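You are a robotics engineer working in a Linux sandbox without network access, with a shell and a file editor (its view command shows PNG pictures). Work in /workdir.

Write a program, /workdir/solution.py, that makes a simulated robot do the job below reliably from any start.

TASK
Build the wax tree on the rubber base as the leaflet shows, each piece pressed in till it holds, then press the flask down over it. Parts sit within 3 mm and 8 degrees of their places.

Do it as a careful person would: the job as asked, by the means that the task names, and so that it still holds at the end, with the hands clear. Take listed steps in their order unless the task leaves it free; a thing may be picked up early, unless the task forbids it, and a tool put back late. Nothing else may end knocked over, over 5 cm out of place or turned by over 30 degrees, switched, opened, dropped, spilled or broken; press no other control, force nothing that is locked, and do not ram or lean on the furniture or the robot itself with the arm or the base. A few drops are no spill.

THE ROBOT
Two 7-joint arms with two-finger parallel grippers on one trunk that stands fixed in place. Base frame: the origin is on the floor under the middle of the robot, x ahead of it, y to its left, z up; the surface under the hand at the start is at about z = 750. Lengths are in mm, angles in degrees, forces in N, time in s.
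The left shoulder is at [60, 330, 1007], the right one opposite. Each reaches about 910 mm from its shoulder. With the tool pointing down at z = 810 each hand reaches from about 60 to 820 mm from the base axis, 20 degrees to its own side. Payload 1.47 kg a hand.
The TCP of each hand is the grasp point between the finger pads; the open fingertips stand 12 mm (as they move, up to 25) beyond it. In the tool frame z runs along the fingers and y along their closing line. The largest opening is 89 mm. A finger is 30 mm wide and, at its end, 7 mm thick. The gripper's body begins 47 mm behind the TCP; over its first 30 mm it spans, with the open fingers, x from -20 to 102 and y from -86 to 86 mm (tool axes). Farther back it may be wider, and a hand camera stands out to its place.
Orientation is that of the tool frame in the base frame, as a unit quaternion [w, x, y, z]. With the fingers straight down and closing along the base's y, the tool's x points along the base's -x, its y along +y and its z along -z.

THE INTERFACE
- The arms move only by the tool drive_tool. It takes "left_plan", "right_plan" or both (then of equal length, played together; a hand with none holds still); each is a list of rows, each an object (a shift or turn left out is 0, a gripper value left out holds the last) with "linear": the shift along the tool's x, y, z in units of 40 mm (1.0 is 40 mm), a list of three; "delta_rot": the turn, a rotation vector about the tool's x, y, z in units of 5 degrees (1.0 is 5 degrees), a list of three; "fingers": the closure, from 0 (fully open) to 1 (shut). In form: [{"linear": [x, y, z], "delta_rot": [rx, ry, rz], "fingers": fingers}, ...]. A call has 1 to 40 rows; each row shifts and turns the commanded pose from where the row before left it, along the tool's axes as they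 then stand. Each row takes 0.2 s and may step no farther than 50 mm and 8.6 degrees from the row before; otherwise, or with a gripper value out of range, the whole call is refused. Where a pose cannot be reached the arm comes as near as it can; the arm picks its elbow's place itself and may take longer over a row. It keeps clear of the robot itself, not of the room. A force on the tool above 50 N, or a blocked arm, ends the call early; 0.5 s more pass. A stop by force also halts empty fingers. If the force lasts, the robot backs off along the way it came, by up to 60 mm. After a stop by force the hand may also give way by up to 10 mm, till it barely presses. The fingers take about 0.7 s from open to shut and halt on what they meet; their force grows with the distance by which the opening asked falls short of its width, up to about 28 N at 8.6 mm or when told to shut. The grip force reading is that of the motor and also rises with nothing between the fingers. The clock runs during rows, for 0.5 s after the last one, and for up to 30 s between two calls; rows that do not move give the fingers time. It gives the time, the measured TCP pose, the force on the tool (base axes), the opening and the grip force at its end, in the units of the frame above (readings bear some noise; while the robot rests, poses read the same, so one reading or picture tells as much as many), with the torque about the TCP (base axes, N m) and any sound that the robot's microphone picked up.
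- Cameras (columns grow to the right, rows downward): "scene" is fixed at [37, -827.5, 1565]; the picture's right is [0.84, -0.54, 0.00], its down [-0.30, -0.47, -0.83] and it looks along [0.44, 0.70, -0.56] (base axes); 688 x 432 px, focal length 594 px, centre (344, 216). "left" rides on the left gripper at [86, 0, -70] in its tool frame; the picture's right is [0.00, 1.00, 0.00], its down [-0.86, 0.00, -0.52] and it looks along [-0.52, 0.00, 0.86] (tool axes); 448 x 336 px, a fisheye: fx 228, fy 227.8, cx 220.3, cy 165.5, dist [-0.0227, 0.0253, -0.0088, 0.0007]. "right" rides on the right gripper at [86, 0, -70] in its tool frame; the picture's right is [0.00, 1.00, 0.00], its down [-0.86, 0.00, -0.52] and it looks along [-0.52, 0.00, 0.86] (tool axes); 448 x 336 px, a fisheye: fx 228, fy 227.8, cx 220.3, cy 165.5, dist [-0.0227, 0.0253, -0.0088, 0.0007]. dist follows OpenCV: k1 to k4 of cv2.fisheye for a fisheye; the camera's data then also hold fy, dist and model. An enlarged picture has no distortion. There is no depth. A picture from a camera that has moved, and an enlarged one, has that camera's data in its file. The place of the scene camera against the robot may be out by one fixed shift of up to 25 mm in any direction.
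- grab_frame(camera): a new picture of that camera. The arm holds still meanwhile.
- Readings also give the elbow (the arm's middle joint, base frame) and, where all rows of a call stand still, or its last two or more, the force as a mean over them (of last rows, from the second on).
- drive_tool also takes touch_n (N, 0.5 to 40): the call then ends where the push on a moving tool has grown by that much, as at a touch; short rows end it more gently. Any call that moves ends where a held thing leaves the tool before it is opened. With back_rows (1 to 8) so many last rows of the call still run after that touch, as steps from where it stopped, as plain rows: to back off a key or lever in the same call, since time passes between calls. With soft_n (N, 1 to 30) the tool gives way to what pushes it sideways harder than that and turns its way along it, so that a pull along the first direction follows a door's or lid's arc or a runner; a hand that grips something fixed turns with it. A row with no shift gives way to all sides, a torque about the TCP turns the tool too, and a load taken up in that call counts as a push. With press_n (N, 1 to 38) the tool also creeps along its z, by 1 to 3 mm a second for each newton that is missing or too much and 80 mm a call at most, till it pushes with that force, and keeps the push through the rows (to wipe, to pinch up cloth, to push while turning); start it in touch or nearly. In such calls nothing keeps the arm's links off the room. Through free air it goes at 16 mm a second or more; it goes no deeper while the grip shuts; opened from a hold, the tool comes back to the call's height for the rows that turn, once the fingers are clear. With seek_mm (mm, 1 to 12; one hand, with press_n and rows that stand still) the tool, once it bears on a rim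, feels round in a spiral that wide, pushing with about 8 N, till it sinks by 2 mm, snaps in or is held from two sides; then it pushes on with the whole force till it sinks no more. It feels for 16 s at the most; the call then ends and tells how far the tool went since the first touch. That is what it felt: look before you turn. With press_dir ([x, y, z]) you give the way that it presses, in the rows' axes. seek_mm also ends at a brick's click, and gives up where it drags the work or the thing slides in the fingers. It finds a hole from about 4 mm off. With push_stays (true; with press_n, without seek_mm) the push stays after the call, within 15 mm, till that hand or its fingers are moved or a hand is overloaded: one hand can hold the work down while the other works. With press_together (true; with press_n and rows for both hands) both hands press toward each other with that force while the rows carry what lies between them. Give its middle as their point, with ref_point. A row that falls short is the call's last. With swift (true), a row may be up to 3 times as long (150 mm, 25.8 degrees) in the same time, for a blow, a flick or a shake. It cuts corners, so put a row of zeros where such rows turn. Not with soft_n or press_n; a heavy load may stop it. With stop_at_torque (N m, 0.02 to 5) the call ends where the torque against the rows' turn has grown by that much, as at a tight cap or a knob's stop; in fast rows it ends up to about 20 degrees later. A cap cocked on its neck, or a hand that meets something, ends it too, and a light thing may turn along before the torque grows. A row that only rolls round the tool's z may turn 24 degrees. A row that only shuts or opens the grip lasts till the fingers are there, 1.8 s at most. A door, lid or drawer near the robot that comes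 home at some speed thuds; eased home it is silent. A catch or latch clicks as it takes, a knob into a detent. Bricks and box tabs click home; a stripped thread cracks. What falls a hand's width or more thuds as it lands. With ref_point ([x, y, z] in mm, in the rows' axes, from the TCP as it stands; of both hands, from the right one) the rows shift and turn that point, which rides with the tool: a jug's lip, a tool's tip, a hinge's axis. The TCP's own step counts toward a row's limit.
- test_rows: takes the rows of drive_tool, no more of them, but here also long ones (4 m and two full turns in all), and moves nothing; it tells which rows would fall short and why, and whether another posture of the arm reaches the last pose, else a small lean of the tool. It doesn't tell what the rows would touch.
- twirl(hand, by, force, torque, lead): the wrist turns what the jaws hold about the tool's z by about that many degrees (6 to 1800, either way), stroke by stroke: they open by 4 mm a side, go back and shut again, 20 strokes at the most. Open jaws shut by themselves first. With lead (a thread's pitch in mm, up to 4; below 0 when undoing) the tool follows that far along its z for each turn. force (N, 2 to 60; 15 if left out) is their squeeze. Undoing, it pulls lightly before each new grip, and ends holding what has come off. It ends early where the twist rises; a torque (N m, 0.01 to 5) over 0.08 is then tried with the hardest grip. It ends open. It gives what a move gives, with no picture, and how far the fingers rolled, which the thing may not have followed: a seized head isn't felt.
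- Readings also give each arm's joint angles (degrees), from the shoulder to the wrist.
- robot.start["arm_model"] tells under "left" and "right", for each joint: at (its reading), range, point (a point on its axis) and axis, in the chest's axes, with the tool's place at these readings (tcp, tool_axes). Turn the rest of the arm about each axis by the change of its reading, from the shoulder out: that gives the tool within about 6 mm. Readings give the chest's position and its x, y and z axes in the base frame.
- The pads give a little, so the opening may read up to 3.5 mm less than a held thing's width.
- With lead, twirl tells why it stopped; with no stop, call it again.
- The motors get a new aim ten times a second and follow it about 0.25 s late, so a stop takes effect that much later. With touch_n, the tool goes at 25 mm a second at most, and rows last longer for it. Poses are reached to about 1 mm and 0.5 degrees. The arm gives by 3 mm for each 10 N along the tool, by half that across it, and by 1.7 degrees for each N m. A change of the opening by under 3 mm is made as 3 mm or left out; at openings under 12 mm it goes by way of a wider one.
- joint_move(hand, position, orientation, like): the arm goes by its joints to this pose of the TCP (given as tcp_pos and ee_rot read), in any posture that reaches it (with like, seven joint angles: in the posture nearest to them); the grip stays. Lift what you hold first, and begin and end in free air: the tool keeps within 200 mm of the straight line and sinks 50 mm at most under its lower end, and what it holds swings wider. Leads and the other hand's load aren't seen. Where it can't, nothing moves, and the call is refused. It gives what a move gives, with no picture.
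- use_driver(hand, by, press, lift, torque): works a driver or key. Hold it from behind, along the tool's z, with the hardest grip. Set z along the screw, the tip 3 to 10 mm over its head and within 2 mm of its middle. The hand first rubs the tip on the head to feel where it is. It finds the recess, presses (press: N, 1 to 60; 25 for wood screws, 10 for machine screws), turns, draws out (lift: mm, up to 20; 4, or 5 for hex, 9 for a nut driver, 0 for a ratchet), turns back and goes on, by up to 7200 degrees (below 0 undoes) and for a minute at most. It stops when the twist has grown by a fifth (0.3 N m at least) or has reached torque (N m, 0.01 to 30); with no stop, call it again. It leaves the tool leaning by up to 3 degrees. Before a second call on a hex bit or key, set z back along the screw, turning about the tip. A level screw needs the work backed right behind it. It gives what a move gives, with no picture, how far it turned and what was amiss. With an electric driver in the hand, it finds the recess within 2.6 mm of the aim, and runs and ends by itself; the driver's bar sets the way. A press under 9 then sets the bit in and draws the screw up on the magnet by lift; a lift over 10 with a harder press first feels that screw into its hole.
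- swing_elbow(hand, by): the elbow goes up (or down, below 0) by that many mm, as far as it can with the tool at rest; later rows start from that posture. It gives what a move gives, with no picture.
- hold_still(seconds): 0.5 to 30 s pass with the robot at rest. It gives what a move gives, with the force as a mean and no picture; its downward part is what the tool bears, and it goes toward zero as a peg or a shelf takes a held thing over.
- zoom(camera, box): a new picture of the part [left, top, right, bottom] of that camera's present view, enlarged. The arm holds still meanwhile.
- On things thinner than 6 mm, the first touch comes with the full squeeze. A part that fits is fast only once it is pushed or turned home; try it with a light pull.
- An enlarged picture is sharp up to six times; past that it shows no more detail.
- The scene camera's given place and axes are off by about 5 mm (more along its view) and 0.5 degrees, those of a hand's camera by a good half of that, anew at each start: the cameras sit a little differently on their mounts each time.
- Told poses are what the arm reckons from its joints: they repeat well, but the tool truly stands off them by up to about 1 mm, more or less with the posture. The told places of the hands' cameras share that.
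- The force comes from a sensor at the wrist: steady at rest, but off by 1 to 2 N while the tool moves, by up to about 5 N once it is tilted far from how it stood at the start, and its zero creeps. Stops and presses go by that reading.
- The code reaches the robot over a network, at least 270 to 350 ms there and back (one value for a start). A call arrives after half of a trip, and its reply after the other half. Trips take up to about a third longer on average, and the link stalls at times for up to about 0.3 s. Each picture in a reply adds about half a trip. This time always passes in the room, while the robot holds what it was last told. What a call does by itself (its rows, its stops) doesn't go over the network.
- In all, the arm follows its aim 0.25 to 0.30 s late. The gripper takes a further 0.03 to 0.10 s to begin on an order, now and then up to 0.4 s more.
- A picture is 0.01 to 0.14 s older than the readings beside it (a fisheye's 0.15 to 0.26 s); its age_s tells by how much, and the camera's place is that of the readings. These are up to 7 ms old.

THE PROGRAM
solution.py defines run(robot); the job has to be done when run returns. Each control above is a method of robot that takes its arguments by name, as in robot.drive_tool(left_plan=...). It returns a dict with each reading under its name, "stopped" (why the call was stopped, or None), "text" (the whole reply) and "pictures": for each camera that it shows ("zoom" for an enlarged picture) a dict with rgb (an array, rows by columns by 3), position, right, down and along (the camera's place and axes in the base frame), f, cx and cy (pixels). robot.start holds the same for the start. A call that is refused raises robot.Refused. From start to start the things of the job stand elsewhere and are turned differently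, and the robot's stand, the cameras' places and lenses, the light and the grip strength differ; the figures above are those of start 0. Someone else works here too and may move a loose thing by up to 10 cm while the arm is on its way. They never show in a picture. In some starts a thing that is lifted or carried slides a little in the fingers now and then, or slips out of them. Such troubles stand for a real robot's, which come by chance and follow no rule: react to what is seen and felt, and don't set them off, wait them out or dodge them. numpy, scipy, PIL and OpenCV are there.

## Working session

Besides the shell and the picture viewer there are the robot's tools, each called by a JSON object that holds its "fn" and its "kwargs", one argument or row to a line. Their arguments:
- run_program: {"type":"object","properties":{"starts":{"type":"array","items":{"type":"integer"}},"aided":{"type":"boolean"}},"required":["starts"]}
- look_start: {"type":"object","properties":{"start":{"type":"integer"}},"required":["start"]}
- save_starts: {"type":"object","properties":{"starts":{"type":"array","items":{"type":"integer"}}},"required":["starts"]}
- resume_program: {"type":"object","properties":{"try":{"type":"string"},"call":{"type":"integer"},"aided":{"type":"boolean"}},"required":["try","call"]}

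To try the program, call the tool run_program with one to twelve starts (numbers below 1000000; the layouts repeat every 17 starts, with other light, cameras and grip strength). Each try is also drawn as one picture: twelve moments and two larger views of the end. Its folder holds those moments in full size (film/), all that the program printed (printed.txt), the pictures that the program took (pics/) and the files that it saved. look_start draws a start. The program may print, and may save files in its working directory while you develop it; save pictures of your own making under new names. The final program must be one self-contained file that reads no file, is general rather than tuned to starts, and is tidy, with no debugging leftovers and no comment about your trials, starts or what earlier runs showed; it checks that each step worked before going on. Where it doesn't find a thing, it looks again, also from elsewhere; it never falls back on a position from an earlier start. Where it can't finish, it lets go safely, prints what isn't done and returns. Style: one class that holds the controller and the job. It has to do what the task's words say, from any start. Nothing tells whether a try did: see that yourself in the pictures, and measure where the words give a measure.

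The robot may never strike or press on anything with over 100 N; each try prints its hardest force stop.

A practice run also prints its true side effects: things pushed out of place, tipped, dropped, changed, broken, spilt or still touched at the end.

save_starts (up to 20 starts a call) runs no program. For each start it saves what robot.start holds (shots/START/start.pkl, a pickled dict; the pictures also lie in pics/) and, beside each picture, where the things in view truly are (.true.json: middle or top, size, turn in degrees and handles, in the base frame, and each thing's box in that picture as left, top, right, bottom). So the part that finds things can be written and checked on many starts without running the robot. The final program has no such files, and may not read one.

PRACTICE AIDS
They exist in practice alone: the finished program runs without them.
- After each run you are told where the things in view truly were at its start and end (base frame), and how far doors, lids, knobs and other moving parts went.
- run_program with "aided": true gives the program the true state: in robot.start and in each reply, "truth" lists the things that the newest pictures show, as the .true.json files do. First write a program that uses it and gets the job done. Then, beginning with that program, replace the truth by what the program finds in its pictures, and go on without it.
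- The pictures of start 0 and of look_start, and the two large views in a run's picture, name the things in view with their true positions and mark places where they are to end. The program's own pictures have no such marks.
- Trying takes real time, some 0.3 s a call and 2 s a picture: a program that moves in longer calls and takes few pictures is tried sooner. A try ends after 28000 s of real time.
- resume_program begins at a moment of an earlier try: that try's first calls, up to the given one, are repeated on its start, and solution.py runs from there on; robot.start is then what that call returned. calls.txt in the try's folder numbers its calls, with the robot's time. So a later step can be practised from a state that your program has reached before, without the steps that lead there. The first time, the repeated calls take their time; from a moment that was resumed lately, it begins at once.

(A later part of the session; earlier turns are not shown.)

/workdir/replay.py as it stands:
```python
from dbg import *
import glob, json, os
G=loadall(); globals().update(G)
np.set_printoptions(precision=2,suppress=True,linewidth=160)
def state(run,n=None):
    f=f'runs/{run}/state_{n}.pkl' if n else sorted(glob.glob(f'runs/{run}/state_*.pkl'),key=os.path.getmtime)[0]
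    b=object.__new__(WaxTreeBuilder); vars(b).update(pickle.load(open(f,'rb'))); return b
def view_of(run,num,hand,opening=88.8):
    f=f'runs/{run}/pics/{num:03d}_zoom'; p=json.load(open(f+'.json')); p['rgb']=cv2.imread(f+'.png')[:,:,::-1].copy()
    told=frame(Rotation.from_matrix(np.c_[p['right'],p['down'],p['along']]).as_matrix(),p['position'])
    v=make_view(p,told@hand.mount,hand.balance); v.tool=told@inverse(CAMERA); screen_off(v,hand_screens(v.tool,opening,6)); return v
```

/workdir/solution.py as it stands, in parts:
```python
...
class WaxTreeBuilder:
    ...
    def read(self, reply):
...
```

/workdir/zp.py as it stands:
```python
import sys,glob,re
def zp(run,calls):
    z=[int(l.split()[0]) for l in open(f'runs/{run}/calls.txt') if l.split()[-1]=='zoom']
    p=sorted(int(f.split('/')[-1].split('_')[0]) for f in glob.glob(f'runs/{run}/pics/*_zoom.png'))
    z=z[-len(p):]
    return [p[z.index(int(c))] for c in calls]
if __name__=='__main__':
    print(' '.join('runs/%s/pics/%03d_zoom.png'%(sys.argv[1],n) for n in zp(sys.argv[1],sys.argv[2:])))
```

View /workdir/v/m.jpg

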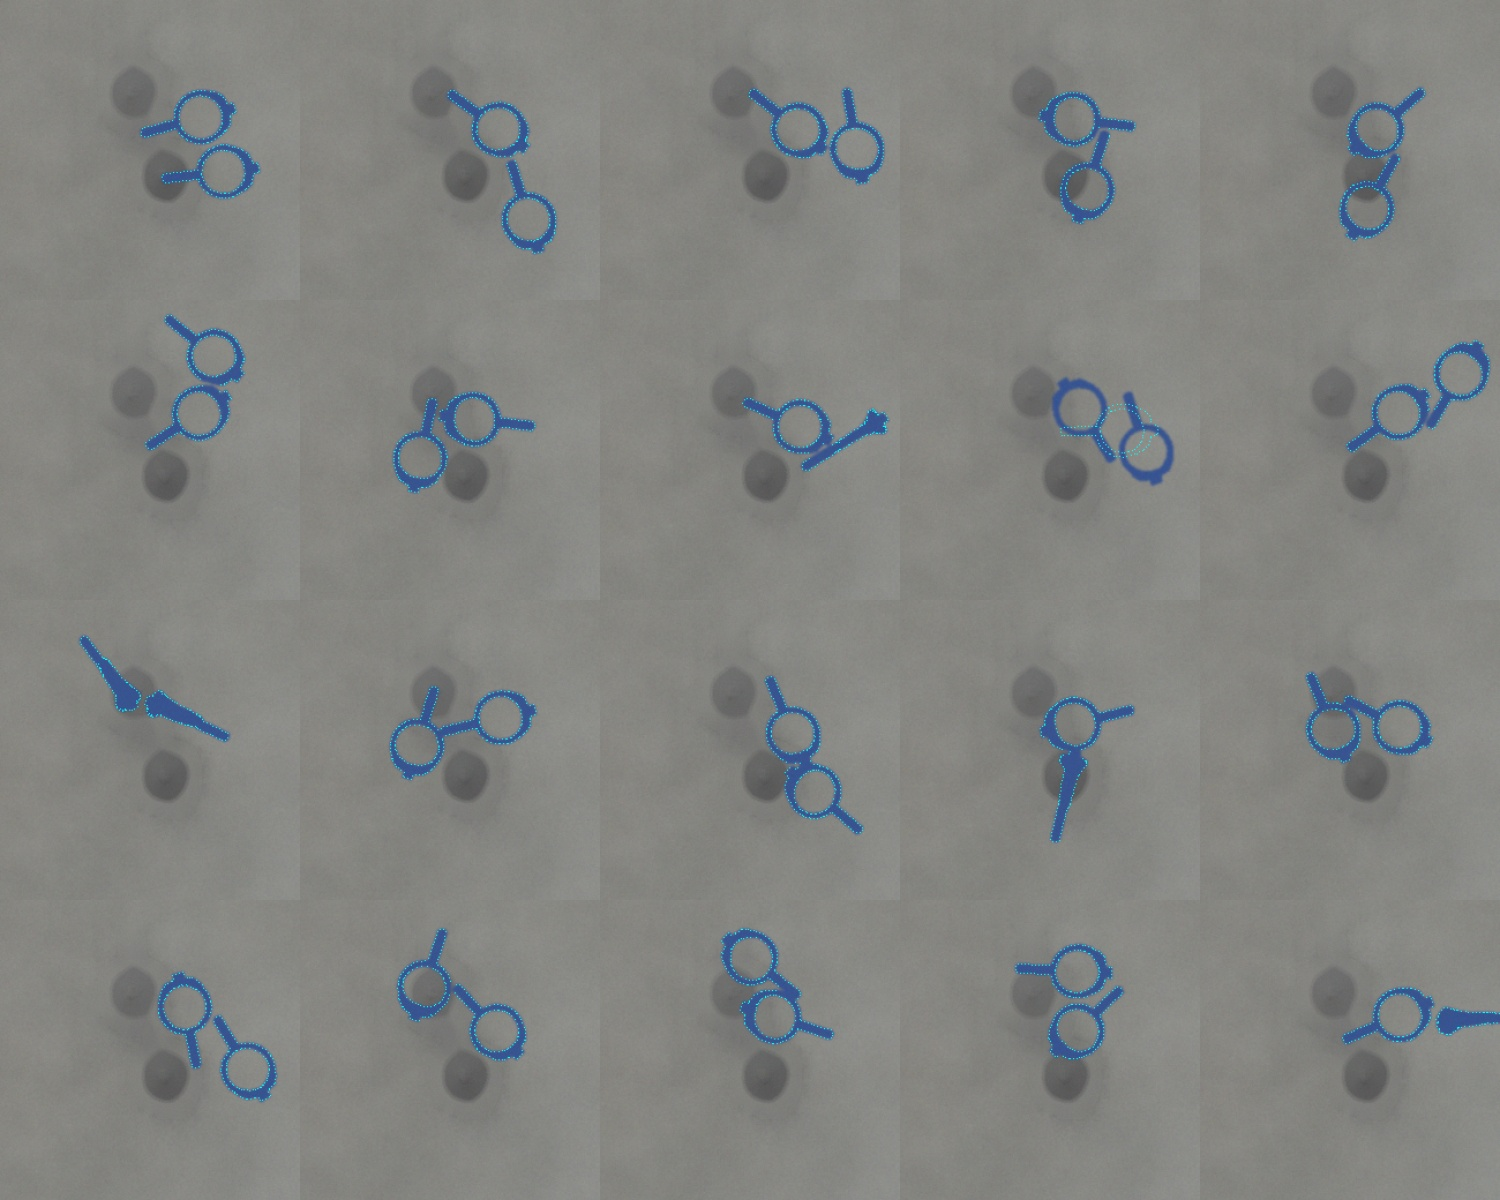

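```bash
cd /workdir && mkdir -p bak && cp -r src bak/src_061 && awk 'length>140 {print FILENAME": "FNR}' src/*.py; wc -l src/*.py; cat mk.sh; cat dev/harness.py
```

```text
    81 src/a_geo.py
    95 src/b_shapes.py
   210 src/c_vision.py
   265 src/c_vision2.py
   182 src/d_arm.py
   151 src/d_grasp.py
   188 src/e1_control.py
   183 src/e2_map.py
   233 src/e3_plan.py
   328 src/e4_handle.py
   141 src/e5_job.py
  2057 total
#!/bin/bash
# ./mk.sh [dev file]  -> solution.py
cd /workdir; cat src/*.py "$@" > solution.py


import time, pickle, traceback, sys
np.set_printoptions(precision=1, suppress=True, linewidth=170)
LOG = open('log.txt', 'w'); LOG2 = open('log2.txt', 'w')
STATE = Record(t=0, n=0, truth=[], pics=0, save=True, calls=0, depth=0, force={})
def say(*a):
    print('[%d %.0f]' % (STATE.calls, STATE.t) + ' ' * STATE.depth, *a, file=LOG); LOG.flush()
def overlay_save(view, placed, tag, back=0):
    k = 2
    im = cv2.resize(view.rgb[:, :, ::-1].copy(), None, fx=k, fy=k, interpolation=cv2.INTER_CUBIC)
    for o in (outlines(view, placed) if placed else []):
        if len(o[0]):
            for u, v in project(view, o[0])[0]: cv2.circle(im, (int((u + .5) * k), int((v + .5) * k)), 1, (255, 255, 0), -1)
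    cv2.putText(im, tag, (130, 28), 0, .9, (0, 255, 255), 2)
    cv2.imwrite('o%04d.jpg' % (STATE.calls + back), im, [1, 85])
def watch(robot):
    for name in ('drive_tool', 'joint_move', 'zoom', 'grab_frame', 'hold_still', 'swing_elbow'):
        def wrap(f, name=name):
            def g(**k):
                try: r = f(**k)
                except robot.Refused as e:
                    say('!! REFUSED', name, str(e)[:300]); raise
                STATE.calls += 1; STATE.splits = 0; STATE.t = r.get('time_s', STATE.t); STATE.last = r; STATE.force.update({h: np.array(r[h + '_contact_force']) for h in ('left', 'right') if h + '_contact_force' in r})
                print(STATE.calls, name, *['%s %s o%s F%s M%s E%s J%s' % (h[0], r[h + '_tcp_pos'], r[h + '_opening'], r[h + '_contact_force'], r[h + '_moment'], np.int32(r[h + '_elbow']), np.int32(r[h + '_joint angles'])) for h in ('left', 'right') if h + '_tcp_pos' in r and (h + '_plan' in k or k.get('hand') == h)], k.get('press_n', ''), file=LOG2, flush=True)
                if r.get('truth'): STATE.truth = r['truth']
                if r.get('stopped'):
                    s = r['stopped']; say(*(('touch', s[11:17]) if 'as much as was asked' in s else ('!! stopped', name, s[:160])))
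                if k.get('seek_mm'): say('SEEK', r['text'][:r['text'].find('time_s')][-300:].replace('\n', ' '))
                for line in r.get('text', '').split('\n'):
                    if 'sound' in line.lower() or 'heard' in line.lower(): say(line[:200], k.get('press_n', ''), [(x, r[x]) for x in r if 'hear' in x or 'sound' in x])
                return r
            return g
        setattr(robot, name, wrap(getattr(robot, name)))
def describe(t):
    return '%s %s tilt %.0f s%.2f m%.2f' % (t.kind, middle(t), angle_between(t.pose[:3, 2], Z), t.score, t.match)
_make_view = make_view
def make_view(picture, *a):
    v = _make_view(picture, *a); v.rgb = picture['rgb']; return v
_fit = fit
def fit(bodies, views, reaches=(3, 2, 1.2, 0.7, 0.5)):
    who = sys._getframe(1).f_code.co_name
    if who == 'fit_tree': who = sys._getframe(2).f_code.co_name
    before = [b.pose for b in bodies]
    _fit(bodies, views, reaches)
    if who == 'note_grip': LOG2.write('guess m%.2f s%.0f %s' % (bodies[0].match, bodies[0].support, (difference(before[0], bodies[0].pose).reshape(2, 3) @ bodies[0].axes).ravel()) + '\n')
    elif who not in ('recognise', 'calibrate', 'search_tree', 'find_base') and any(b.doubt.any() for b in bodies):
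        if STATE.save:
            for k, v in enumerate(views): overlay_save(v, [(s, b.pose @ p) for b in bodies for s, p in b.parts], who, k + 1 - len(views))
        say('fit', who, *['| m%.2f n%d s%.0f %s' % (b.match, b.count, b.support, ' '.join('%.1f' % x for x in (difference(p, b.pose).reshape(2, 3) @ b.axes).ravel())) for b, p in zip(bodies, before) if b.doubt.any()])
def trace(b, *names):
    for name in names:
        def wrap(f, name=name):
            def g(*a, **k):
                t = time.time(); STATE.depth += 1; r = f(*a, **k); STATE.depth -= 1
                h = [x for x in a if any(x is y for y in b.hands)] or [x.hand for x in a if hasattr(x, 'hand')]
                extra = '%s %s o%.1f F%s' % (h[0].name[0], h[0].pose[:3, 3], h[0].opening, STATE.force.get(h[0].name)) if h else ''
                if h and h[0].load and b.tree and name in ('lower', 'press', 'sits'):
                    extra += ' tip%s' % (inverse(b.tree.pose) @ h[0].pose @ h[0].load.grip)[:3, 3]
                if name == 'watch': w = b.other(a[0]); extra = '%s eye %s' % (w.station, (w.pose @ CAMERA)[:3, 3] - (a[1] @ a[0].load.grip)[:3, 3])
                if name == 'survey': extra = 'missing %d wall %.0f front %.0f' % (len(b.wanted()) - len(b.things), b.wall, b.front)
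                if name == 'locate' and r: extra = describe(r)
                if name.startswith('press') and not b.snapped: extra += ' !! no snap'
                if name == 'route':
                    extra = a[0].kind + ('' if r is None else ' drag %s %s' % (r.hand.name, r.way) if r.aim == 'drag' else ' %s %s %s %s z%s take%s put%s' % (r.aim, r.seat, r.choose.__name__, r.hand.name, (r.goal @ inverse(a[0].pose) @ r.grasp.tool)[:3, 2], np.int32(r.taking), np.int32(r.putting)))
                say(name, '!! False' if r is not None and not isinstance(r, Record) and not r and name not in ('lower', 'twist') else r if isinstance(r, (bool, np.bool_, str, type(None))) else '', extra, '(%.0fs)' % (time.time() - t))
                return r
            return g
        setattr(b, name, wrap(getattr(b, name)))
def checkpoints(b):
    def wrap(f):
        def g(*a):
            if len(b.snags) >= globals().get('MOST_SNAGS', 14): raise RuntimeError('snags')
            pickle.dump({k: v for k, v in vars(b).items() if k != 'robot' and not callable(v)}, open('state_%d.pkl' % STATE.calls, 'wb'))
            say('=== part', len(b.tree.parts) if b.tree else 0, a[0]); return f(*a)
        return g
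    b.locate = wrap(b.locate)
def grips(b):
    def wrap(f):
        def g(hand, held, views):
            before = hand.load.grip; r = f(hand, held, views); d = difference(before, hand.load.grip)
            if held.match < 0.5 or not r or np.abs(d / [2, 2, 2, 6, 6, 6]).max() > 1: say('GRIP', r if r else '!! lost', 'm%.2f' % held.match, d)
            return r
        return g
    b.note_grip = wrap(b.note_grip)
TRACED = 'route locate survey pick lift twist insert press lower set_down move search_tree recover still_seated sits watch drag press_flask tip_out plan_tipping'.split()
def run(robot):
    watch(robot)
    try:
        if 'RESUME' in globals():
            b = object.__new__(WaxTreeBuilder); vars(b).update(pickle.loads(RESUME[1])); b.robot = robot; STATE.calls = RESUME[0]
        else: b = WaxTreeBuilder(robot)
        trace(b, *[n for n in TRACED if hasattr(b, n)]); checkpoints(b); grips(b)
        if 'experiment' in globals(): experiment(b)
        else: b.build()
        h = b.hands[0]; c = apply(b.tree.pose, 90 * Z)
        if b.overlook(h, c, aside=130): b.look(h, c, 300)
    except Exception:
        say('!! ERROR', 'snags' if 'Error: snags' in traceback.format_exc() else traceback.format_exc()[-700:])
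    say('END')
```

```bash
cd /workdir && diff -r bak/src_060 src; ./mk.sh dev/harness.py && python3 -c "import ast;ast.parse(open('solution.py').read())" && python3 t_pair2.py 1 | tail -5
```

```text
diff -r bak/src_060/c_vision2.py src/c_vision2.py
60c60
<         return np.count_nonzero(mask & patch) / np.count_nonzero((mask & view.free) | patch)
---
>         return np.count_nonzero(mask & patch) / max(np.count_nonzero((mask & view.free) | patch), 1)
81a82,101
> 
> 
> def recognise_all(view, colour, patch):
>     """The things that a patch of the picture shows: one, or two that touch each other if they explain it much better."""
>     def unexplained(thing):
>         return patch & (cv2.dilate(paint(view, [(thing.shape, thing.pose)])[0], np.ones((3, 3))) == 0)
> 
>     single = recognise(view, colour, patch)
>     if single.score > 0.6 or unexplained(single).sum() < 0.25 * patch.sum():
>         return [single]
>     points, pair = np.argwhere(patch) - np.argwhere(patch).mean(axis=0), []
>     for way in np.linalg.eigh(np.cov(points.T))[1].T:
>         for side in (1, -1):
>             half = patch.copy()
>             half[patch] = side * points @ way > 0
>             pair.append(recognise(view, colour, half))
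>     pair = [max(pair, key=lambda thing: thing.score)]
>     for _ in range(2):
>         pair = [pair[-1], recognise(view, colour, unexplained(pair[-1]))]
>     return pair if min(thing.score for thing in pair) > single.score + 0.1 else [single]
diff -r bak/src_060/e2_map.py src/e2_map.py
34c34
<         seen = [recognise(view, colour, patch) for colour in sorted(colours) for patch in patches(view, colour)]
---
>         seen = [thing for colour in sorted(colours) for patch in patches(view, colour) for thing in recognise_all(view, colour, patch)]
diff -r bak/src_060/e3_plan.py src/e3_plan.py
143c143
<                 return Record(**vars(plan), aim=aim, seat=seat, goals=goals)
---
>                 return Record(**vars(plan), aim=aim, seat=seat, places=inverse(self.tree.pose) @ np.array([plan.goal, *goals]))
diff -r bak/src_060/e4_handle.py src/e4_handle.py
248c248,251
<         """Sweeps the fingers along the table, through or against a thing; tells whether they went the whole way."""
---
>         """Sweeps the fingers along the table, through or against a thing; tells whether they went the whole way.
> 
>         The spot counts as a snag even then, so that a sweep that has moved nothing isn't simply repeated.
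>         """
258a262
>         self.snags += [middle(thing)] * dragged
301,302c305,306
<     def recover(self, hand):
<         """Frees the hand after a move that failed; what it still holds, after a slow lift if the hold is poor, is put on the table."""
---
>     def put_aside(self, hand):
>         """Puts the load on a clear spot of the table, or else back where it came from; tells whether it could."""
304c308,321
<         if load and not self.holds(hand):
---
>         self.park(self.other(hand))
>         goals = self.free_places(thing_at(load.kind, load.source, 1))
>         for grip in (load.grip, load.first_grip):
>             way = self.placing(hand, load.kind, inverse(grip)[None], load.width, goals, self.obstacles())
>             if way and self.set_down(hand, way.goal @ inverse(grip) @ load.grip, way.putting):
>                 return True
>         return self.set_down(hand, load.source @ inverse(load.first_grip) @ load.grip, None)
> 
>     def recover(self, hand):
>         """Frees the hand after a move that failed.  A load that is poorly held is eased up, and carried only to get it off the tree."""
>         load, firm = hand.load, self.holds(hand)
>         if not load:
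>             return
>         if not firm:
306,313c323,324
<         if load and hand.opening > EMPTY:
<             self.park(self.other(hand))
<             goals = self.free_places(thing_at(load.kind, load.source, 1))
<             for grip in (load.grip, load.first_grip):
<                 way = self.placing(hand, load.kind, inverse(grip)[None], load.width, goals, self.obstacles())
<                 if way and self.set_down(hand, way.goal @ inverse(grip) @ load.grip, way.putting):
<                     return
<             if self.set_down(hand, load.source @ inverse(load.first_grip) @ load.grip, None):
---
>         if hand.opening > EMPTY:
>             if (firm or np.hypot(*self.foot(hand)[:2]) < FLASK_RADIUS + 20) and self.put_aside(hand):
315,318c326,328
<             any(self.lower(hand, 75, step=2) for _ in range(6))
<         if load:
<             self.things.append(thing_at(load.kind, laid(load.kind, hand.pose[:3, 3], 0, 90), 1))
<             self.release(hand)
---
>             any(self.lower(hand, 30) for _ in range(15))
>         self.things.append(thing_at(load.kind, laid(load.kind, hand.pose[:3, 3], 0, 90), 1))
>         self.release(hand)
diff -r bak/src_060/e5_job.py src/e5_job.py
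42d41
<         places = inverse(self.tree.pose) @ np.array([plan.goal, *plan.goals])
49c48
<             load, goals = hand.load, self.tree.pose @ places
---
>             load, goals = hand.load, self.tree.pose @ plan.places
70c69
<         if not (in_seat and self.twist(hand, plan.goal) or self.snapped or self.carry(hand, plan)):
---
>         if not (in_seat and self.twist(hand, self.tree.pose @ plan.places[0]) or self.snapped or self.carry(hand, plan)):
16 True 1 ['s0.80', 's0.82'] [] 1.4s
17 True 1 ['s0.77', 's0.81'] [] 1.5s
18 True 1 ['s0.79', 's0.88'] [] 1.7s
19 True 1 ['s0.77', 's0.80'] [] 1.5s
18 20
```

{"fn": "run_program", "kwargs": {
  "starts": [87,88,89,90,91,92,93,94,95,96,97,98]
}}

```text
start 87: the program ran to its end; ended at 1900 s after 919 calls; force stops 0; side effects: none; picture: runs/061_start87/film.png
truly, at the start (base frame, mm): rubber sprue base middle [749.0, 255.0, 762.0], turned 171.0 degrees; wax stem middle [608.0, 224.0, 756.0], turned -63.0 degrees; red wax tier middle [565.0, 505.0, 778.0], turned -116.0 degrees; wax band middle [535.0, 124.0, 772.0], turned -90.0 degrees; wax band middle [575.0, 76.0, 772.0], turned -90.0 degrees; wax band middle [615.0, 124.0, 772.0], turned -90.0 degrees; wax band middle [655.0, 76.0, 772.0], turned -90.0 degrees; wax band middle [695.0, 124.0, 772.0], turned -90.0 degrees; yellow wax tier middle [621.0, 399.0, 787.0], turned 151.0 degrees; wax signet middle [613.0, -10.0, 753.0], turned -133.0 degrees; wax signet middle [538.0, 268.0, 753.0], turned 53.0 degrees; wax signet middle [486.0, 72.0, 753.0], turned 125.0 degrees; wax signet middle [493.0, -12.0, 753.0], turned -159.0 degrees; wax signet middle [563.0, 200.0, 753.0], turned 164.0 degrees; wax dome middle [552.0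, -29.0, 754.0], turned 12.0 degrees; perforated flask middle [819.0, -90.0, 794.0], turned -133.0 degrees
truly, at the end (base frame, mm): rubber sprue base middle [753.0, 256.0, 762.0], turned 170.0 degrees; wax stem middle [753.0, 256.0, 778.0], turned -157.0 degrees; red wax tier middle [755.0, 255.0, 816.0], turned -129.0 degrees; wax band middle [776.0, 271.0, 811.0], turned -56.0 degrees; wax band middle [746.0, 282.0, 811.0], turned -56.0 degrees; wax band middle [774.0, 239.0, 811.0], turned 122.0 degrees; yellow wax tier middle [755.0, 255.0, 857.0], turned -128.0 degrees; wax signet middle [726.0, 257.0, 859.0], turned 124.0 degrees; wax signet middle [744.0, 231.0, 859.0], turned 121.0 degrees; wax signet middle [776.0, 271.0, 859.0], turned -55.0 degrees; wax signet middle [746.0, 282.0, 859.0], turned 124.0 degrees; wax signet middle [774.0, 240.0, 859.0], turned 123.0 degrees; wax dome middle [753.0, 256.0, 890.0], turned 124.0 degrees; perforated flask middle [753.0, 256.0, 833.0], turned -58.0 degrees; tier board middle [635.0, 410.0, 760.0], turned -90.0 degrees; pattern board middle [635.0, 100.0, 757.0], turned -90.0 degrees
The tree is built and the flask is pressed down over it.

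start 88: the program ran to its end; ended at 2355 s after 1093 calls; force stops 0; side effects: none; picture: runs/061_start88/film.png
truly, at the start (base frame, mm): rubber sprue base middle [655.0, 166.0, 762.0], turned -7.0 degrees; wax stem middle [627.0, 263.0, 756.0], turned -87.0 degrees; red wax tier middle [456.0, 454.0, 778.0], turned -132.0 degrees; wax band middle [435.0, 74.0, 772.0], turned -90.0 degrees; wax band middle [475.0, 26.0, 772.0], turned -90.0 degrees; wax band middle [515.0, 74.0, 772.0], turned -90.0 degrees; wax band middle [555.0, 26.0, 772.0], turned -90.0 degrees; wax band middle [595.0, 74.0, 772.0], turned -90.0 degrees; yellow wax tier middle [475.0, 275.0, 773.0], turned -91.0 degrees; wax signet middle [380.0, -58.0, 753.0], turned 74.0 degrees; wax signet middle [699.0, -199.0, 753.0], turned 83.0 degrees; wax signet middle [384.0, 187.0, 753.0], turned -139.0 degrees; wax signet middle [515.0, -27.0, 753.0], turned 111.0 degrees; wax signet middle [672.0, 0.0, 753.0], turned -35.0 degrees; wax dome middle [694.0, 317.0, 754.0], turned 32.0 degrees; perforated flask middle [633.0, -89.0, 794.0], turned 146.0 degrees
truly, at the end (base frame, mm): rubber sprue base middle [662.0, 164.0, 762.0], turned -6.0 degrees; wax stem middle [662.0, 164.0, 778.0], turned -95.0 degrees; red wax tier middle [663.0, 161.0, 816.0], turned -160.0 degrees; wax band middle [641.0, 147.0, 811.0], turned 88.0 degrees; wax band middle [670.0, 190.0, 811.0], turned 94.0 degrees; wax band middle [689.0, 165.0, 811.0], turned -89.0 degrees; wax band middle [671.0, 138.0, 811.0], turned 90.0 degrees; wax band middle [640.0, 179.0, 811.0], turned 94.0 degrees; yellow wax tier middle [665.0, 164.0, 857.0], turned -89.0 degrees; wax signet middle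 [671.0, 138.0, 859.0], turned 91.0 degrees; wax signet middle [641.0, 147.0, 859.0], turned 90.0 degrees; wax signet middle [670.0, 190.0, 859.0], turned 94.0 degrees; wax signet middle [689.0, 164.0, 859.0], turned 91.0 degrees; wax signet middle [640.0, 179.0, 859.0], turned 92.0 degrees; wax dome middle [613.0, 100.0, 761.0], turned -166.0 degrees; perforated flask middle [633.0, -89.0, 794.0], turned 146.0 degrees

start 89: the program ran to its end; ended at 1869 s after 944 calls; force stops 0; side effects: none; picture: runs/061_start89/film.png
truly, at the start (base frame, mm): rubber sprue base middle [628.0, 33.0, 762.0], turned -95.0 degrees; wax stem middle [429.0, 141.0, 756.0], turned -71.0 degrees; red wax tier middle [416.0, 213.0, 778.0], turned 101.0 degrees; wax band middle [488.0, -70.0, 772.0], turned -95.0 degrees; wax band middle [523.0, -122.0, 772.0], turned -95.0 degrees; wax band middle [568.0, -78.0, 772.0], turned -95.0 degrees; wax band middle [603.0, -129.0, 772.0], turned -95.0 degrees; wax band middle [647.0, -85.0, 772.0], turned -95.0 degrees; yellow wax tier middle [659.0, 360.0, 778.0], turned 12.0 degrees; wax signet middle [432.0, 62.0, 753.0], turned -54.0 degrees; wax signet middle [517.0, 113.0, 753.0], turned 95.0 degrees; wax signet middle [537.0, 11.0, 753.0], turned -30.0 degrees; wax signet middle [461.0, -268.0, 753.0], turned -35.0 degrees; wax dome middle [473.0, -196.0, 754.0], turned 137.0 degrees; perforated flask middle [650.0, -259.0, 794.0], turned -138.0 degrees; pattern board middle [585.0, -103.0, 757.0], turned -95.0 degrees
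truly, at the end (base frame, mm): rubber sprue base middle [636.0, 30.0, 762.0], turned -94.0 degrees; wax stem middle [636.0, 30.0, 778.0], turned -173.0 degrees; red wax tier middle [634.0, 31.0, 816.0], turned 56.0 degrees; wax band middle [663.0, 30.0, 811.0], turned 93.0 degrees; wax band middle [645.0, 4.0, 811.0], turned -89.0 degrees; wax band middle [643.0, 56.0, 811.0], turned -86.0 degrees; wax band middle [615.0, 13.0, 811.0], turned -89.0 degrees; yellow wax tier middle [634.0, 28.0, 857.0], turned 128.0 degrees; wax signet middle [643.0, 56.0, 859.0], turned 93.0 degrees; wax signet middle [663.0, 31.0, 859.0], turned -88.0 degrees; wax signet middle [645.0, 4.0, 859.0], turned 91.0 degrees; wax signet middle [615.0, 13.0, 859.0], turned 91.0 degrees; wax signet middle [613.0, 45.0, 859.0], turned 93.0 degrees; wax dome middle [636.0, 30.0, 890.0], turned 92.0 degrees; perforated flask middle [636.0, 30.0, 833.0], turned -74.0 degrees; tier board middle [639.0, 251.0, 760.0], turned -58.0 degrees
truly, parts that move: white order box left back ear turns from 90 (shut) to 0 (open) degrees: 0 at the start, 0 to 0 on the way, 0 at the end; white order box lid flap turns from 90 (shut) to 0 (open) degrees: 0 at the start, 0 to 0 on the way, 0 at the end
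The tree is built and the flask is pressed down over it.

start 90: the program ran to its end; ended at 2175 s after 1038 calls; force stops 0; side effects: none; picture: runs/061_start90/film.png
truly, at the start (base frame, mm): rubber sprue base middle [688.0, 179.0, 762.0], turned -13.0 degrees; wax stem middle [570.0, 157.0, 756.0], turned -30.0 degrees; red wax tier middle [750.0, 386.0, 784.0], turned 158.0 degrees; wax band middle [485.0, 24.0, 772.0], turned -90.0 degrees; wax band middle [525.0, -24.0, 772.0], turned -90.0 degrees; wax band middle [565.0, 24.0, 772.0], turned -90.0 degrees; wax band middle [605.0, -24.0, 772.0], turned -90.0 degrees; wax band middle [645.0, 24.0, 772.0], turned -90.0 degrees; yellow wax tier middle [477.0, 169.0, 773.0], turned 70.0 degrees; wax signet middle [691.0, -189.0, 753.0], turned 60.0 degrees; wax signet middle [445.0, -105.0, 753.0], turned 2.0 degrees; wax signet middle [563.0, 228.0, 753.0], turned 152.0 degrees; wax signet middle [715.0, 67.0, 753.0], turned -72.0 degrees; wax signet middle [563.0, 100.0, 753.0], turned 72.0 degrees; wax dome middle [480.0, 82.0, 754.0], turned 12.0 degrees; perforated flask middle [560.0, -142.0, 794.0], turned -167.0 degrees
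truly, at the end (base frame, mm): rubber sprue base middle [692.0, 177.0, 762.0], turned -15.0 degrees; wax stem middle [692.0, 177.0, 778.0], turned -89.0 degrees; red wax tier middle [690.0, 176.0, 816.0], turned 129.0 degrees; wax band middle [719.0, 179.0, 811.0], turned 95.0 degrees; wax band middle [702.0, 152.0, 811.0], turned -88.0 degrees; wax band middle [699.0, 204.0, 811.0], turned 96.0 degrees; wax band middle [670.0, 192.0, 811.0], turned -86.0 degrees; wax band middle [671.0, 160.0, 811.0], turned -93.0 degrees; yellow wax tier middle [690.0, 176.0, 857.0], turned 129.0 degrees; wax signet middle [670.0, 192.0, 859.0], turned 94.0 degrees; wax signet middle [671.0, 160.0, 859.0], turned -89.0 degrees; wax signet middle [699.0, 204.0, 859.0], turned 95.0 degrees; wax signet middle [702.0, 152.0, 859.0], turned 92.0 degrees; wax signet middle [719.0, 179.0, 859.0], turned 92.0 degrees; wax dome middle [692.0, 177.0, 890.0], turned 93.0 degrees; perforated flask middle [692.0, 177.0, 833.0], turned -56.0 degrees
The tree is built and the flask is pressed down over it.

start 91: the program ran to its end; ended at 1802 s after 881 calls; force stops 0; side effects: none; picture: runs/061_start91/film.png
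truly, at the start (base frame, mm): rubber sprue base middle [587.0, 128.0, 762.0], turned -172.0 degrees; wax stem middle [546.0, -152.0, 756.0], turned -39.0 degrees; red wax tier middle [613.0, 344.0, 792.0], turned 167.0 degrees; wax band middle [535.0, -26.0, 772.0], turned -90.0 degrees; wax band middle [575.0, -74.0, 772.0], turned -90.0 degrees; wax band middle [615.0, -26.0, 772.0], turned -90.0 degrees; wax band middle [655.0, -74.0, 772.0], turned -90.0 degrees; wax band middle [695.0, -26.0, 772.0], turned -90.0 degrees; yellow wax tier middle [485.0, 265.0, 773.0], turned -92.0 degrees; wax signet middle [558.0, -297.0, 753.0], turned 48.0 degrees; wax signet middle [483.0, 157.0, 753.0], turned 177.0 degrees; wax signet middle [756.0, 111.0, 753.0], turned 62.0 degrees; wax signet middle [705.0, 46.0, 753.0], turned 33.0 degrees; wax signet middle [583.0, 35.0, 753.0], turned 118.0 degrees; wax dome middle [702.0, 125.0, 754.0], turned -1.0 degrees; perforated flask middle [714.0, -164.0, 794.0], turned -98.0 degrees
truly, at the end (base frame, mm): rubber sprue base middle [595.0, 125.0, 762.0], turned -172.0 degrees; wax stem middle [595.0, 125.0, 778.0], turned 96.0 degrees; red wax tier middle [593.0, 123.0, 816.0], turned 132.0 degrees; wax band middle [622.0, 128.0, 811.0], turned 94.0 degrees; wax band middle [606.0, 100.0, 811.0], turned -87.0 degrees; wax band middle [601.0, 151.0, 811.0], turned 98.0 degrees; wax band middle [575.0, 107.0, 811.0], turned 92.0 degrees; wax band middle [572.0, 138.0, 811.0], turned -84.0 degrees; yellow wax tier middle [598.0, 125.0, 857.0], turned -84.0 degrees; wax signet middle [575.0, 107.0, 859.0], turned 95.0 degrees; wax signet middle [622.0, 128.0, 859.0], turned -86.0 degrees; wax signet middle [572.0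, 138.0, 859.0], turned 97.0 degrees; wax signet middle [606.0, 100.0, 859.0], turned 94.0 degrees; wax signet middle [601.0, 151.0, 859.0], turned -82.0 degrees; wax dome middle [595.0, 125.0, 890.0], turned 95.0 degrees; perforated flask middle [595.0, 125.0, 833.0], turned -177.0 degrees
The tree is built and the flask is pressed down over it.

start 92: the program ran to its end; ended at 1914 s after 968 calls; force stops 0; side effects: none; picture: runs/061_start92/film.png
truly, at the start (base frame, mm): rubber sprue base middle [598.0, 198.0, 762.0], turned -80.0 degrees; wax stem middle [384.0, 485.0, 756.0], turned -33.0 degrees; red wax tier middle [632.0, 434.0, 792.0], turned 84.0 degrees; wax band middle [400.0, 66.0, 772.0], turned -93.0 degrees; wax band middle [438.0, 16.0, 772.0], turned -93.0 degrees; wax band middle [480.0, 62.0, 772.0], turned -93.0 degrees; wax band middle [518.0, 12.0, 772.0], turned -93.0 degrees; wax band middle [560.0, 58.0, 772.0], turned -93.0 degrees; yellow wax tier middle [413.0, 203.0, 773.0], turned -119.0 degrees; wax signet middle [633.0, -41.0, 753.0], turned 70.0 degrees; wax signet middle [510.0, -72.0, 753.0], turned 6.0 degrees; wax signet middle [552.0, -68.0, 753.0], turned -131.0 degrees; wax signet middle [332.0, 14.0, 753.0], turned 174.0 degrees; wax signet middle [518.0, 301.0, 753.0], turned -110.0 degrees; wax dome middle [588.0, -132.0, 754.0], turned 99.0 degrees; perforated flask middle [393.0, -102.0, 794.0], turned -69.0 degrees
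truly, at the end (base frame, mm): rubber sprue base middle [606.0, 196.0, 762.0], turned -82.0 degrees; wax stem middle [606.0, 196.0, 778.0], turned 71.0 degrees; red wax tier middle [604.0, 197.0, 816.0], turned 56.0 degrees; wax band middle [584.0, 179.0, 811.0], turned -92.0 degrees; wax band middle [583.0, 211.0, 811.0], turned 96.0 degrees; wax band middle [633.0, 197.0, 811.0], turned 92.0 degrees; wax band middle [615.0, 171.0, 811.0], turned -90.0 degrees; wax band middle [613.0, 222.0, 811.0], turned -87.0 degrees; yellow wax tier middle [608.0, 196.0, 857.0], turned -88.0 degrees; wax signet middle [583.0, 211.0, 859.0], turned 93.0 degrees; wax signet middle [633.0, 197.0, 859.0], turned -89.0 degrees; wax signet middle [613.0, 222.0, 859.0], turned 92.0 degrees; wax signet middle [615.0, 171.0, 859.0], turned 91.0 degrees; wax signet middle [584.0, 179.0, 859.0], turned 91.0 degrees; wax dome middle [606.0, 196.0, 890.0], turned -88.0 degrees; perforated flask middle [606.0, 196.0, 833.0], turned -177.0 degrees
The tree is built and the flask is pressed down over it.

start 93: the program ran to its end; ended at 2309 s after 1092 calls; force stops 0; side effects: none; picture: runs/061_start93/film.png
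truly, at the start (base frame, mm): rubber sprue base middle [671.0, 95.0, 762.0], turned 27.0 degrees; wax stem middle [434.0, 183.0, 756.0], turned 104.0 degrees; red wax tier middle [515.0, 348.0, 785.0], turned -79.0 degrees; wax band middle [485.0, -26.0, 772.0], turned -90.0 degrees; wax band middle [525.0, -74.0, 772.0], turned -90.0 degrees; wax band middle [565.0, -26.0, 772.0], turned -90.0 degrees; wax band middle [605.0, -74.0, 772.0], turned -90.0 degrees; wax band middle [645.0, -26.0, 772.0], turned -90.0 degrees; yellow wax tier middle [620.0, 289.0, 787.0], turned 9.0 degrees; wax signet middle [782.0, -214.0, 753.0], turned -142.0 degrees; wax signet middle [465.0, 60.0, 753.0], turned -43.0 degrees; wax signet middle [769.0, -105.0, 753.0], turned -101.0 degrees; wax signet middle [567.0, 161.0, 753.0], turned 167.0 degrees; wax signet middle [647.0, -303.0, 753.0], turned 13.0 degrees; wax dome middle [479.0, 121.0, 754.0], turned 154.0 degrees; perforated flask middle [534.0, -254.0, 794.0], turned -97.0 degrees
truly, at the end (base frame, mm): rubber sprue base middle [675.0, 92.0, 762.0], turned 29.0 degrees; wax stem middle [675.0, 92.0, 778.0], turned -137.0 degrees; red wax tier middle [678.0, 92.0, 816.0], turned -90.0 degrees; wax band middle [702.0, 92.0, 811.0], turned -90.0 degrees; wax band middle [684.0, 67.0, 811.0], turned 88.0 degrees; wax band middle [684.0, 118.0, 811.0], turned -89.0 degrees; wax band middle [653.0, 77.0, 811.0], turned 85.0 degrees; yellow wax tier middle [676.0, 95.0, 857.0], turned -18.0 degrees; wax signet middle [654.0, 108.0, 859.0], turned 90.0 degrees; wax signet middle [702.0, 92.0, 859.0], turned 88.0 degrees; wax signet middle [684.0, 67.0, 859.0], turned 89.0 degrees; wax signet middle [684.0, 118.0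, 859.0], turned 93.0 degrees; wax signet middle [653.0, 77.0, 859.0], turned 88.0 degrees; wax dome middle [675.0, 92.0, 890.0], turned 90.0 degrees; perforated flask middle [675.0, 92.0, 833.0], turned -57.0 degrees; tier board middle [612.0, 265.0, 760.0], turned -98.0 degrees
The tree is built and the flask is pressed down over it.

start 94: the program ran to its end; ended at 2226 s after 1071 calls; force stops 0; side effects: none; picture: runs/061_start94/film.png
truly, at the start (base frame, mm): rubber sprue base middle [594.0, 126.0, 762.0], turned -174.0 degrees; wax stem middle [562.0, 439.0, 756.0], turned 41.0 degrees; red wax tier middle [484.0, 392.0, 778.0], turned -76.0 degrees; wax band middle [435.0, 24.0, 772.0], turned -90.0 degrees; wax band middle [475.0, -24.0, 772.0], turned -90.0 degrees; wax band middle [515.0, 24.0, 772.0], turned -90.0 degrees; wax band middle [555.0, -24.0, 772.0], turned -90.0 degrees; wax band middle [595.0, 24.0, 772.0], turned -90.0 degrees; yellow wax tier middle [369.0, 254.0, 773.0], turned 136.0 degrees; wax signet middle [431.0, 113.0, 753.0], turned 8.0 degrees; wax signet middle [498.0, 209.0, 753.0], turned -9.0 degrees; wax signet middle [708.0, 164.0, 753.0], turned 55.0 degrees; wax signet middle [411.0, 177.0, 753.0], turned 18.0 degrees; wax signet middle [712.0, -22.0, 753.0], turned 155.0 degrees; wax dome middle [500.0, -223.0, 754.0], turned 80.0 degrees; perforated flask middle [489.0, -117.0, 794.0], turned -112.0 degrees
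truly, at the end (base frame, mm): rubber sprue base middle [597.0, 126.0, 762.0], turned -175.0 degrees; wax stem middle [597.0, 126.0, 778.0], turned -160.0 degrees; red wax tier middle [599.0, 126.0, 816.0], turned -90.0 degrees; wax band middle [605.0, 152.0, 811.0], turned 93.0 degrees; wax band middle [575.0, 142.0, 811.0], turned -90.0 degrees; wax band middle [624.0, 126.0, 811.0], turned -89.0 degrees; wax band middle [575.0, 110.0, 811.0], turned 90.0 degrees; wax band middle [605.0, 100.0, 811.0], turned -91.0 degrees; yellow wax tier middle [594.0, 124.0, 857.0], turned 126.0 degrees; wax signet middle [624.0, 126.0, 859.0], turned 91.0 degrees; wax signet middle [575.0, 142.0, 859.0], turned 90.0 degrees; wax signet middle [575.0, 110.0, 859.0], turned 88.0 degrees; wax signet middle [605.0, 152.0, 859.0], turned 88.0 degrees; wax signet middle [605.0, 100.0, 859.0], turned 90.0 degrees; wax dome middle [597.0, 126.0, 890.0], turned 90.0 degrees; perforated flask middle [597.0, 126.0, 833.0], turned -177.0 degrees
The tree is built and the flask is pressed down over it.

start 95: the program ran to its end; ended at 2306 s after 1071 calls; force stops 0; side effects: none; picture: runs/061_start95/film.png
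truly, at the start (base frame, mm): rubber sprue base middle [717.0, 85.0, 762.0], turned -90.0 degrees; wax stem middle [679.0, 208.0, 756.0], turned 143.0 degrees; red wax tier middle [537.0, 385.0, 784.0], turned -81.0 degrees; wax band middle [584.0, -31.0, 772.0], turned -83.0 degrees; wax band middle [630.0, -74.0, 772.0], turned -83.0 degrees; wax band middle [664.0, -22.0, 772.0], turned -83.0 degrees; wax band middle [709.0, -65.0, 772.0], turned -83.0 degrees; wax band middle [743.0, -12.0, 772.0], turned -83.0 degrees; yellow wax tier middle [746.0, 351.0, 782.0], turned -121.0 degrees; wax signet middle [767.0, 198.0, 753.0], turned 47.0 degrees; wax signet middle [742.0, -129.0, 753.0], turned 97.0 degrees; wax signet middle [805.0, -293.0, 753.0], turned 98.0 degrees; wax signet middle [596.0, 188.0, 753.0], turned -139.0 degrees; wax signet middle [510.0, -161.0, 753.0], turned 73.0 degrees; wax dome middle [831.0, 75.0, 754.0], turned 177.0 degrees; perforated flask middle [637.0, -248.0, 794.0], turned -125.0 degrees
truly, at the end (base frame, mm): rubber sprue base middle [720.0, 86.0, 762.0], turned -92.0 degrees; wax stem middle [720.0, 86.0, 778.0], turned 104.0 degrees; red wax tier middle [718.0, 83.0, 816.0], turned 155.0 degrees; wax band middle [743.0, 99.0, 811.0], turned -61.0 degrees; wax band middle [739.0, 67.0, 811.0], turned -64.0 degrees; wax band middle [693.0, 89.0, 811.0], turned -65.0 degrees; wax band middle [708.0, 61.0, 811.0], turned -65.0 degrees; yellow wax tier middle [721.0, 84.0, 857.0], turned -133.0 degrees; wax signet middle [739.0, 67.0, 859.0], turned 121.0 degrees; wax signet middle [693.0, 89.0, 859.0], turned 118.0 degrees; wax signet middle [708.0, 61.0, 859.0], turned 118.0 degrees; wax signet middle [743.0,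 99.0, 859.0], turned -61.0 degrees; wax signet middle [714.0, 112.0, 859.0], turned 120.0 degrees; wax dome middle [720.0, 86.0, 890.0], turned 120.0 degrees; perforated flask middle [720.0, 86.0, 833.0], turned 17.0 degrees; tier board middle [647.0, 298.0, 760.0], turned -95.0 degrees
The tree is built and the flask is pressed down over it.

start 96: the program ran to its end; ended at 1770 s after 904 calls; force stops 0; side effects: none; picture: runs/061_start96/film.png
truly, at the start (base frame, mm): rubber sprue base middle [564.0, 230.0, 762.0], turned -82.0 degrees; wax stem middle [313.0, 459.0, 756.0], turned 10.0 degrees; red wax tier middle [324.0, 192.0, 778.0], turned -166.0 degrees; wax band middle [385.0, 74.0, 772.0], turned -90.0 degrees; wax band middle [425.0, 26.0, 772.0], turned -90.0 degrees; wax band middle [465.0, 74.0, 772.0], turned -90.0 degrees; wax band middle [505.0, 26.0, 772.0], turned -90.0 degrees; wax band middle [545.0, 74.0, 772.0], turned -90.0 degrees; yellow wax tier middle [406.0, 146.0, 773.0], turned -7.0 degrees; wax signet middle [308.0, 58.0, 753.0], turned -153.0 degrees; wax signet middle [529.0, -36.0, 753.0], turned 12.0 degrees; wax signet middle [367.0, -97.0, 753.0], turned 2.0 degrees; wax signet middle [451.0, 231.0, 753.0], turned -169.0 degrees; wax signet middle [446.0, -101.0, 753.0], turned 161.0 degrees; wax dome middle [603.0, 118.0, 754.0], turned 156.0 degrees; perforated flask middle [626.0, -149.0, 794.0], turned -81.0 degrees
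truly, at the end (base frame, mm): rubber sprue base middle [569.0, 229.0, 762.0], turned -82.0 degrees; wax stem middle [569.0, 229.0, 778.0], turned -82.0 degrees; red wax tier middle [570.0, 227.0, 816.0], turned -158.0 degrees; wax band middle [548.0, 212.0, 811.0], turned -91.0 degrees; wax band middle [546.0, 244.0, 811.0], turned 95.0 degrees; wax band middle [596.0, 231.0, 811.0], turned 94.0 degrees; wax band middle [579.0, 204.0, 811.0], turned 93.0 degrees; wax band middle [575.0, 256.0, 811.0], turned -83.0 degrees; yellow wax tier middle [567.0, 231.0, 857.0], turned 58.0 degrees; wax signet middle [579.0, 204.0, 859.0], turned 93.0 degrees; wax signet middle [596.0, 231.0, 859.0], turned -86.0 degrees; wax signet middle [548.0, 212.0, 859.0], turned 94.0 degrees; wax signet middle [576.0, 256.0, 859.0], turned 96.0 degrees; wax signet middle [546.0, 244.0, 859.0], turned 95.0 degrees; wax dome middle [569.0, 229.0, 890.0], turned -87.0 degrees; perforated flask middle [569.0, 229.0, 833.0], turned -174.0 degrees
The tree is built and the flask is pressed down over it.

start 97: the program ran to its end; ended at 1731 s after 858 calls; force stops 0; side effects: none; picture: runs/061_start97/film.png
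truly, at the start (base frame, mm): rubber sprue base middle [623.0, 89.0, 762.0], turned -28.0 degrees; wax stem middle [492.0, 370.0, 756.0], turned -167.0 degrees; red wax tier middle [582.0, 210.0, 786.0], turned -160.0 degrees; wax band middle [435.0, -26.0, 772.0], turned -90.0 degrees; wax band middle [475.0, -74.0, 772.0], turned -90.0 degrees; wax band middle [515.0, -26.0, 772.0], turned -90.0 degrees; wax band middle [555.0, -74.0, 772.0], turned -90.0 degrees; wax band middle [595.0, -26.0, 772.0], turned -90.0 degrees; yellow wax tier middle [383.0, 338.0, 773.0], turned -109.0 degrees; wax signet middle [465.0, 106.0, 753.0], turned 44.0 degrees; wax signet middle [381.0, 172.0, 753.0], turned 12.0 degrees; wax signet middle [492.0, 51.0, 753.0], turned 96.0 degrees; wax signet middle [471.0, -147.0, 753.0], turned -94.0 degrees; wax signet middle [390.0, 60.0, 753.0], turned -93.0 degrees; wax dome middle [395.0, 120.0, 754.0], turned 176.0 degrees; perforated flask middle [659.0, -226.0, 794.0], turned -128.0 degrees
truly, at the end (base frame, mm): 
The tree is built and the flask is pressed down over it.

start 98: the program ran to its end; ended at 2149 s after 1047 calls; force stops 0; side effects: none; picture: runs/061_start98/film.png
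truly, at the start (base frame, mm): rubber sprue base middle [655.0, 221.0, 762.0], turned 94.0 degrees; wax stem middle [684.0, 131.0, 756.0], turned 131.0 degrees; red wax tier middle [624.0, 387.0, 792.0], turned -10.0 degrees; wax band middle [535.0, 74.0, 772.0], turned -90.0 degrees; wax band middle [575.0, 26.0, 772.0], turned -90.0 degrees; wax band middle [615.0, 74.0, 772.0], turned -90.0 degrees; wax band middle [655.0, 26.0, 772.0], turned -90.0 degrees; wax band middle [695.0, 74.0, 772.0], turned -90.0 degrees; yellow wax tier middle [739.0, 353.0, 780.0], turned 55.0 degrees; wax signet middle [556.0, 175.0, 753.0], turned 124.0 degrees; wax signet middle [702.0, -142.0, 753.0], turned 1.0 degrees; wax signet middle [702.0, -47.0, 753.0], turned 170.0 degrees; wax signet middle [748.0, 201.0, 753.0], turned 84.0 degrees; wax signet middle [469.0, 117.0, 753.0], turned 120.0 degrees; wax dome middle [501.0, 233.0, 754.0], turned 6.0 degrees; perforated flask middle [545.0, -95.0, 794.0], turned 33.0 degrees
truly, at the end (base frame, mm): rubber sprue base middle [660.0, 220.0, 762.0], turned 92.0 degrees; wax stem middle [660.0, 220.0, 778.0], turned 81.0 degrees; red wax tier middle [661.0, 222.0, 816.0], turned -22.0 degrees; wax band middle [687.0, 218.0, 811.0], turned 86.0 degrees; wax band middle [670.0, 245.0, 811.0], turned 88.0 degrees; wax band middle [667.0, 194.0, 811.0], turned -96.0 degrees; wax band middle [637.0, 206.0, 811.0], turned 83.0 degrees; wax band middle [639.0, 237.0, 811.0], turned 89.0 degrees; yellow wax tier middle [658.0, 221.0, 857.0], turned 50.0 degrees; wax signet middle [670.0, 245.0, 859.0], turned 86.0 degrees; wax signet middle [637.0, 205.0, 859.0], turned 84.0 degrees; wax signet middle [667.0, 194.0, 859.0],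 turned 85.0 degrees; wax signet middle [639.0, 237.0, 859.0], turned 87.0 degrees; wax signet middle [687.0, 218.0, 859.0], turned -95.0 degrees; wax dome middle [660.0, 220.0, 890.0], turned 87.0 degrees; perforated flask middle [660.0, 220.0, 833.0], turned 176.0 degrees
The tree is built and the flask is pressed down over it.
```

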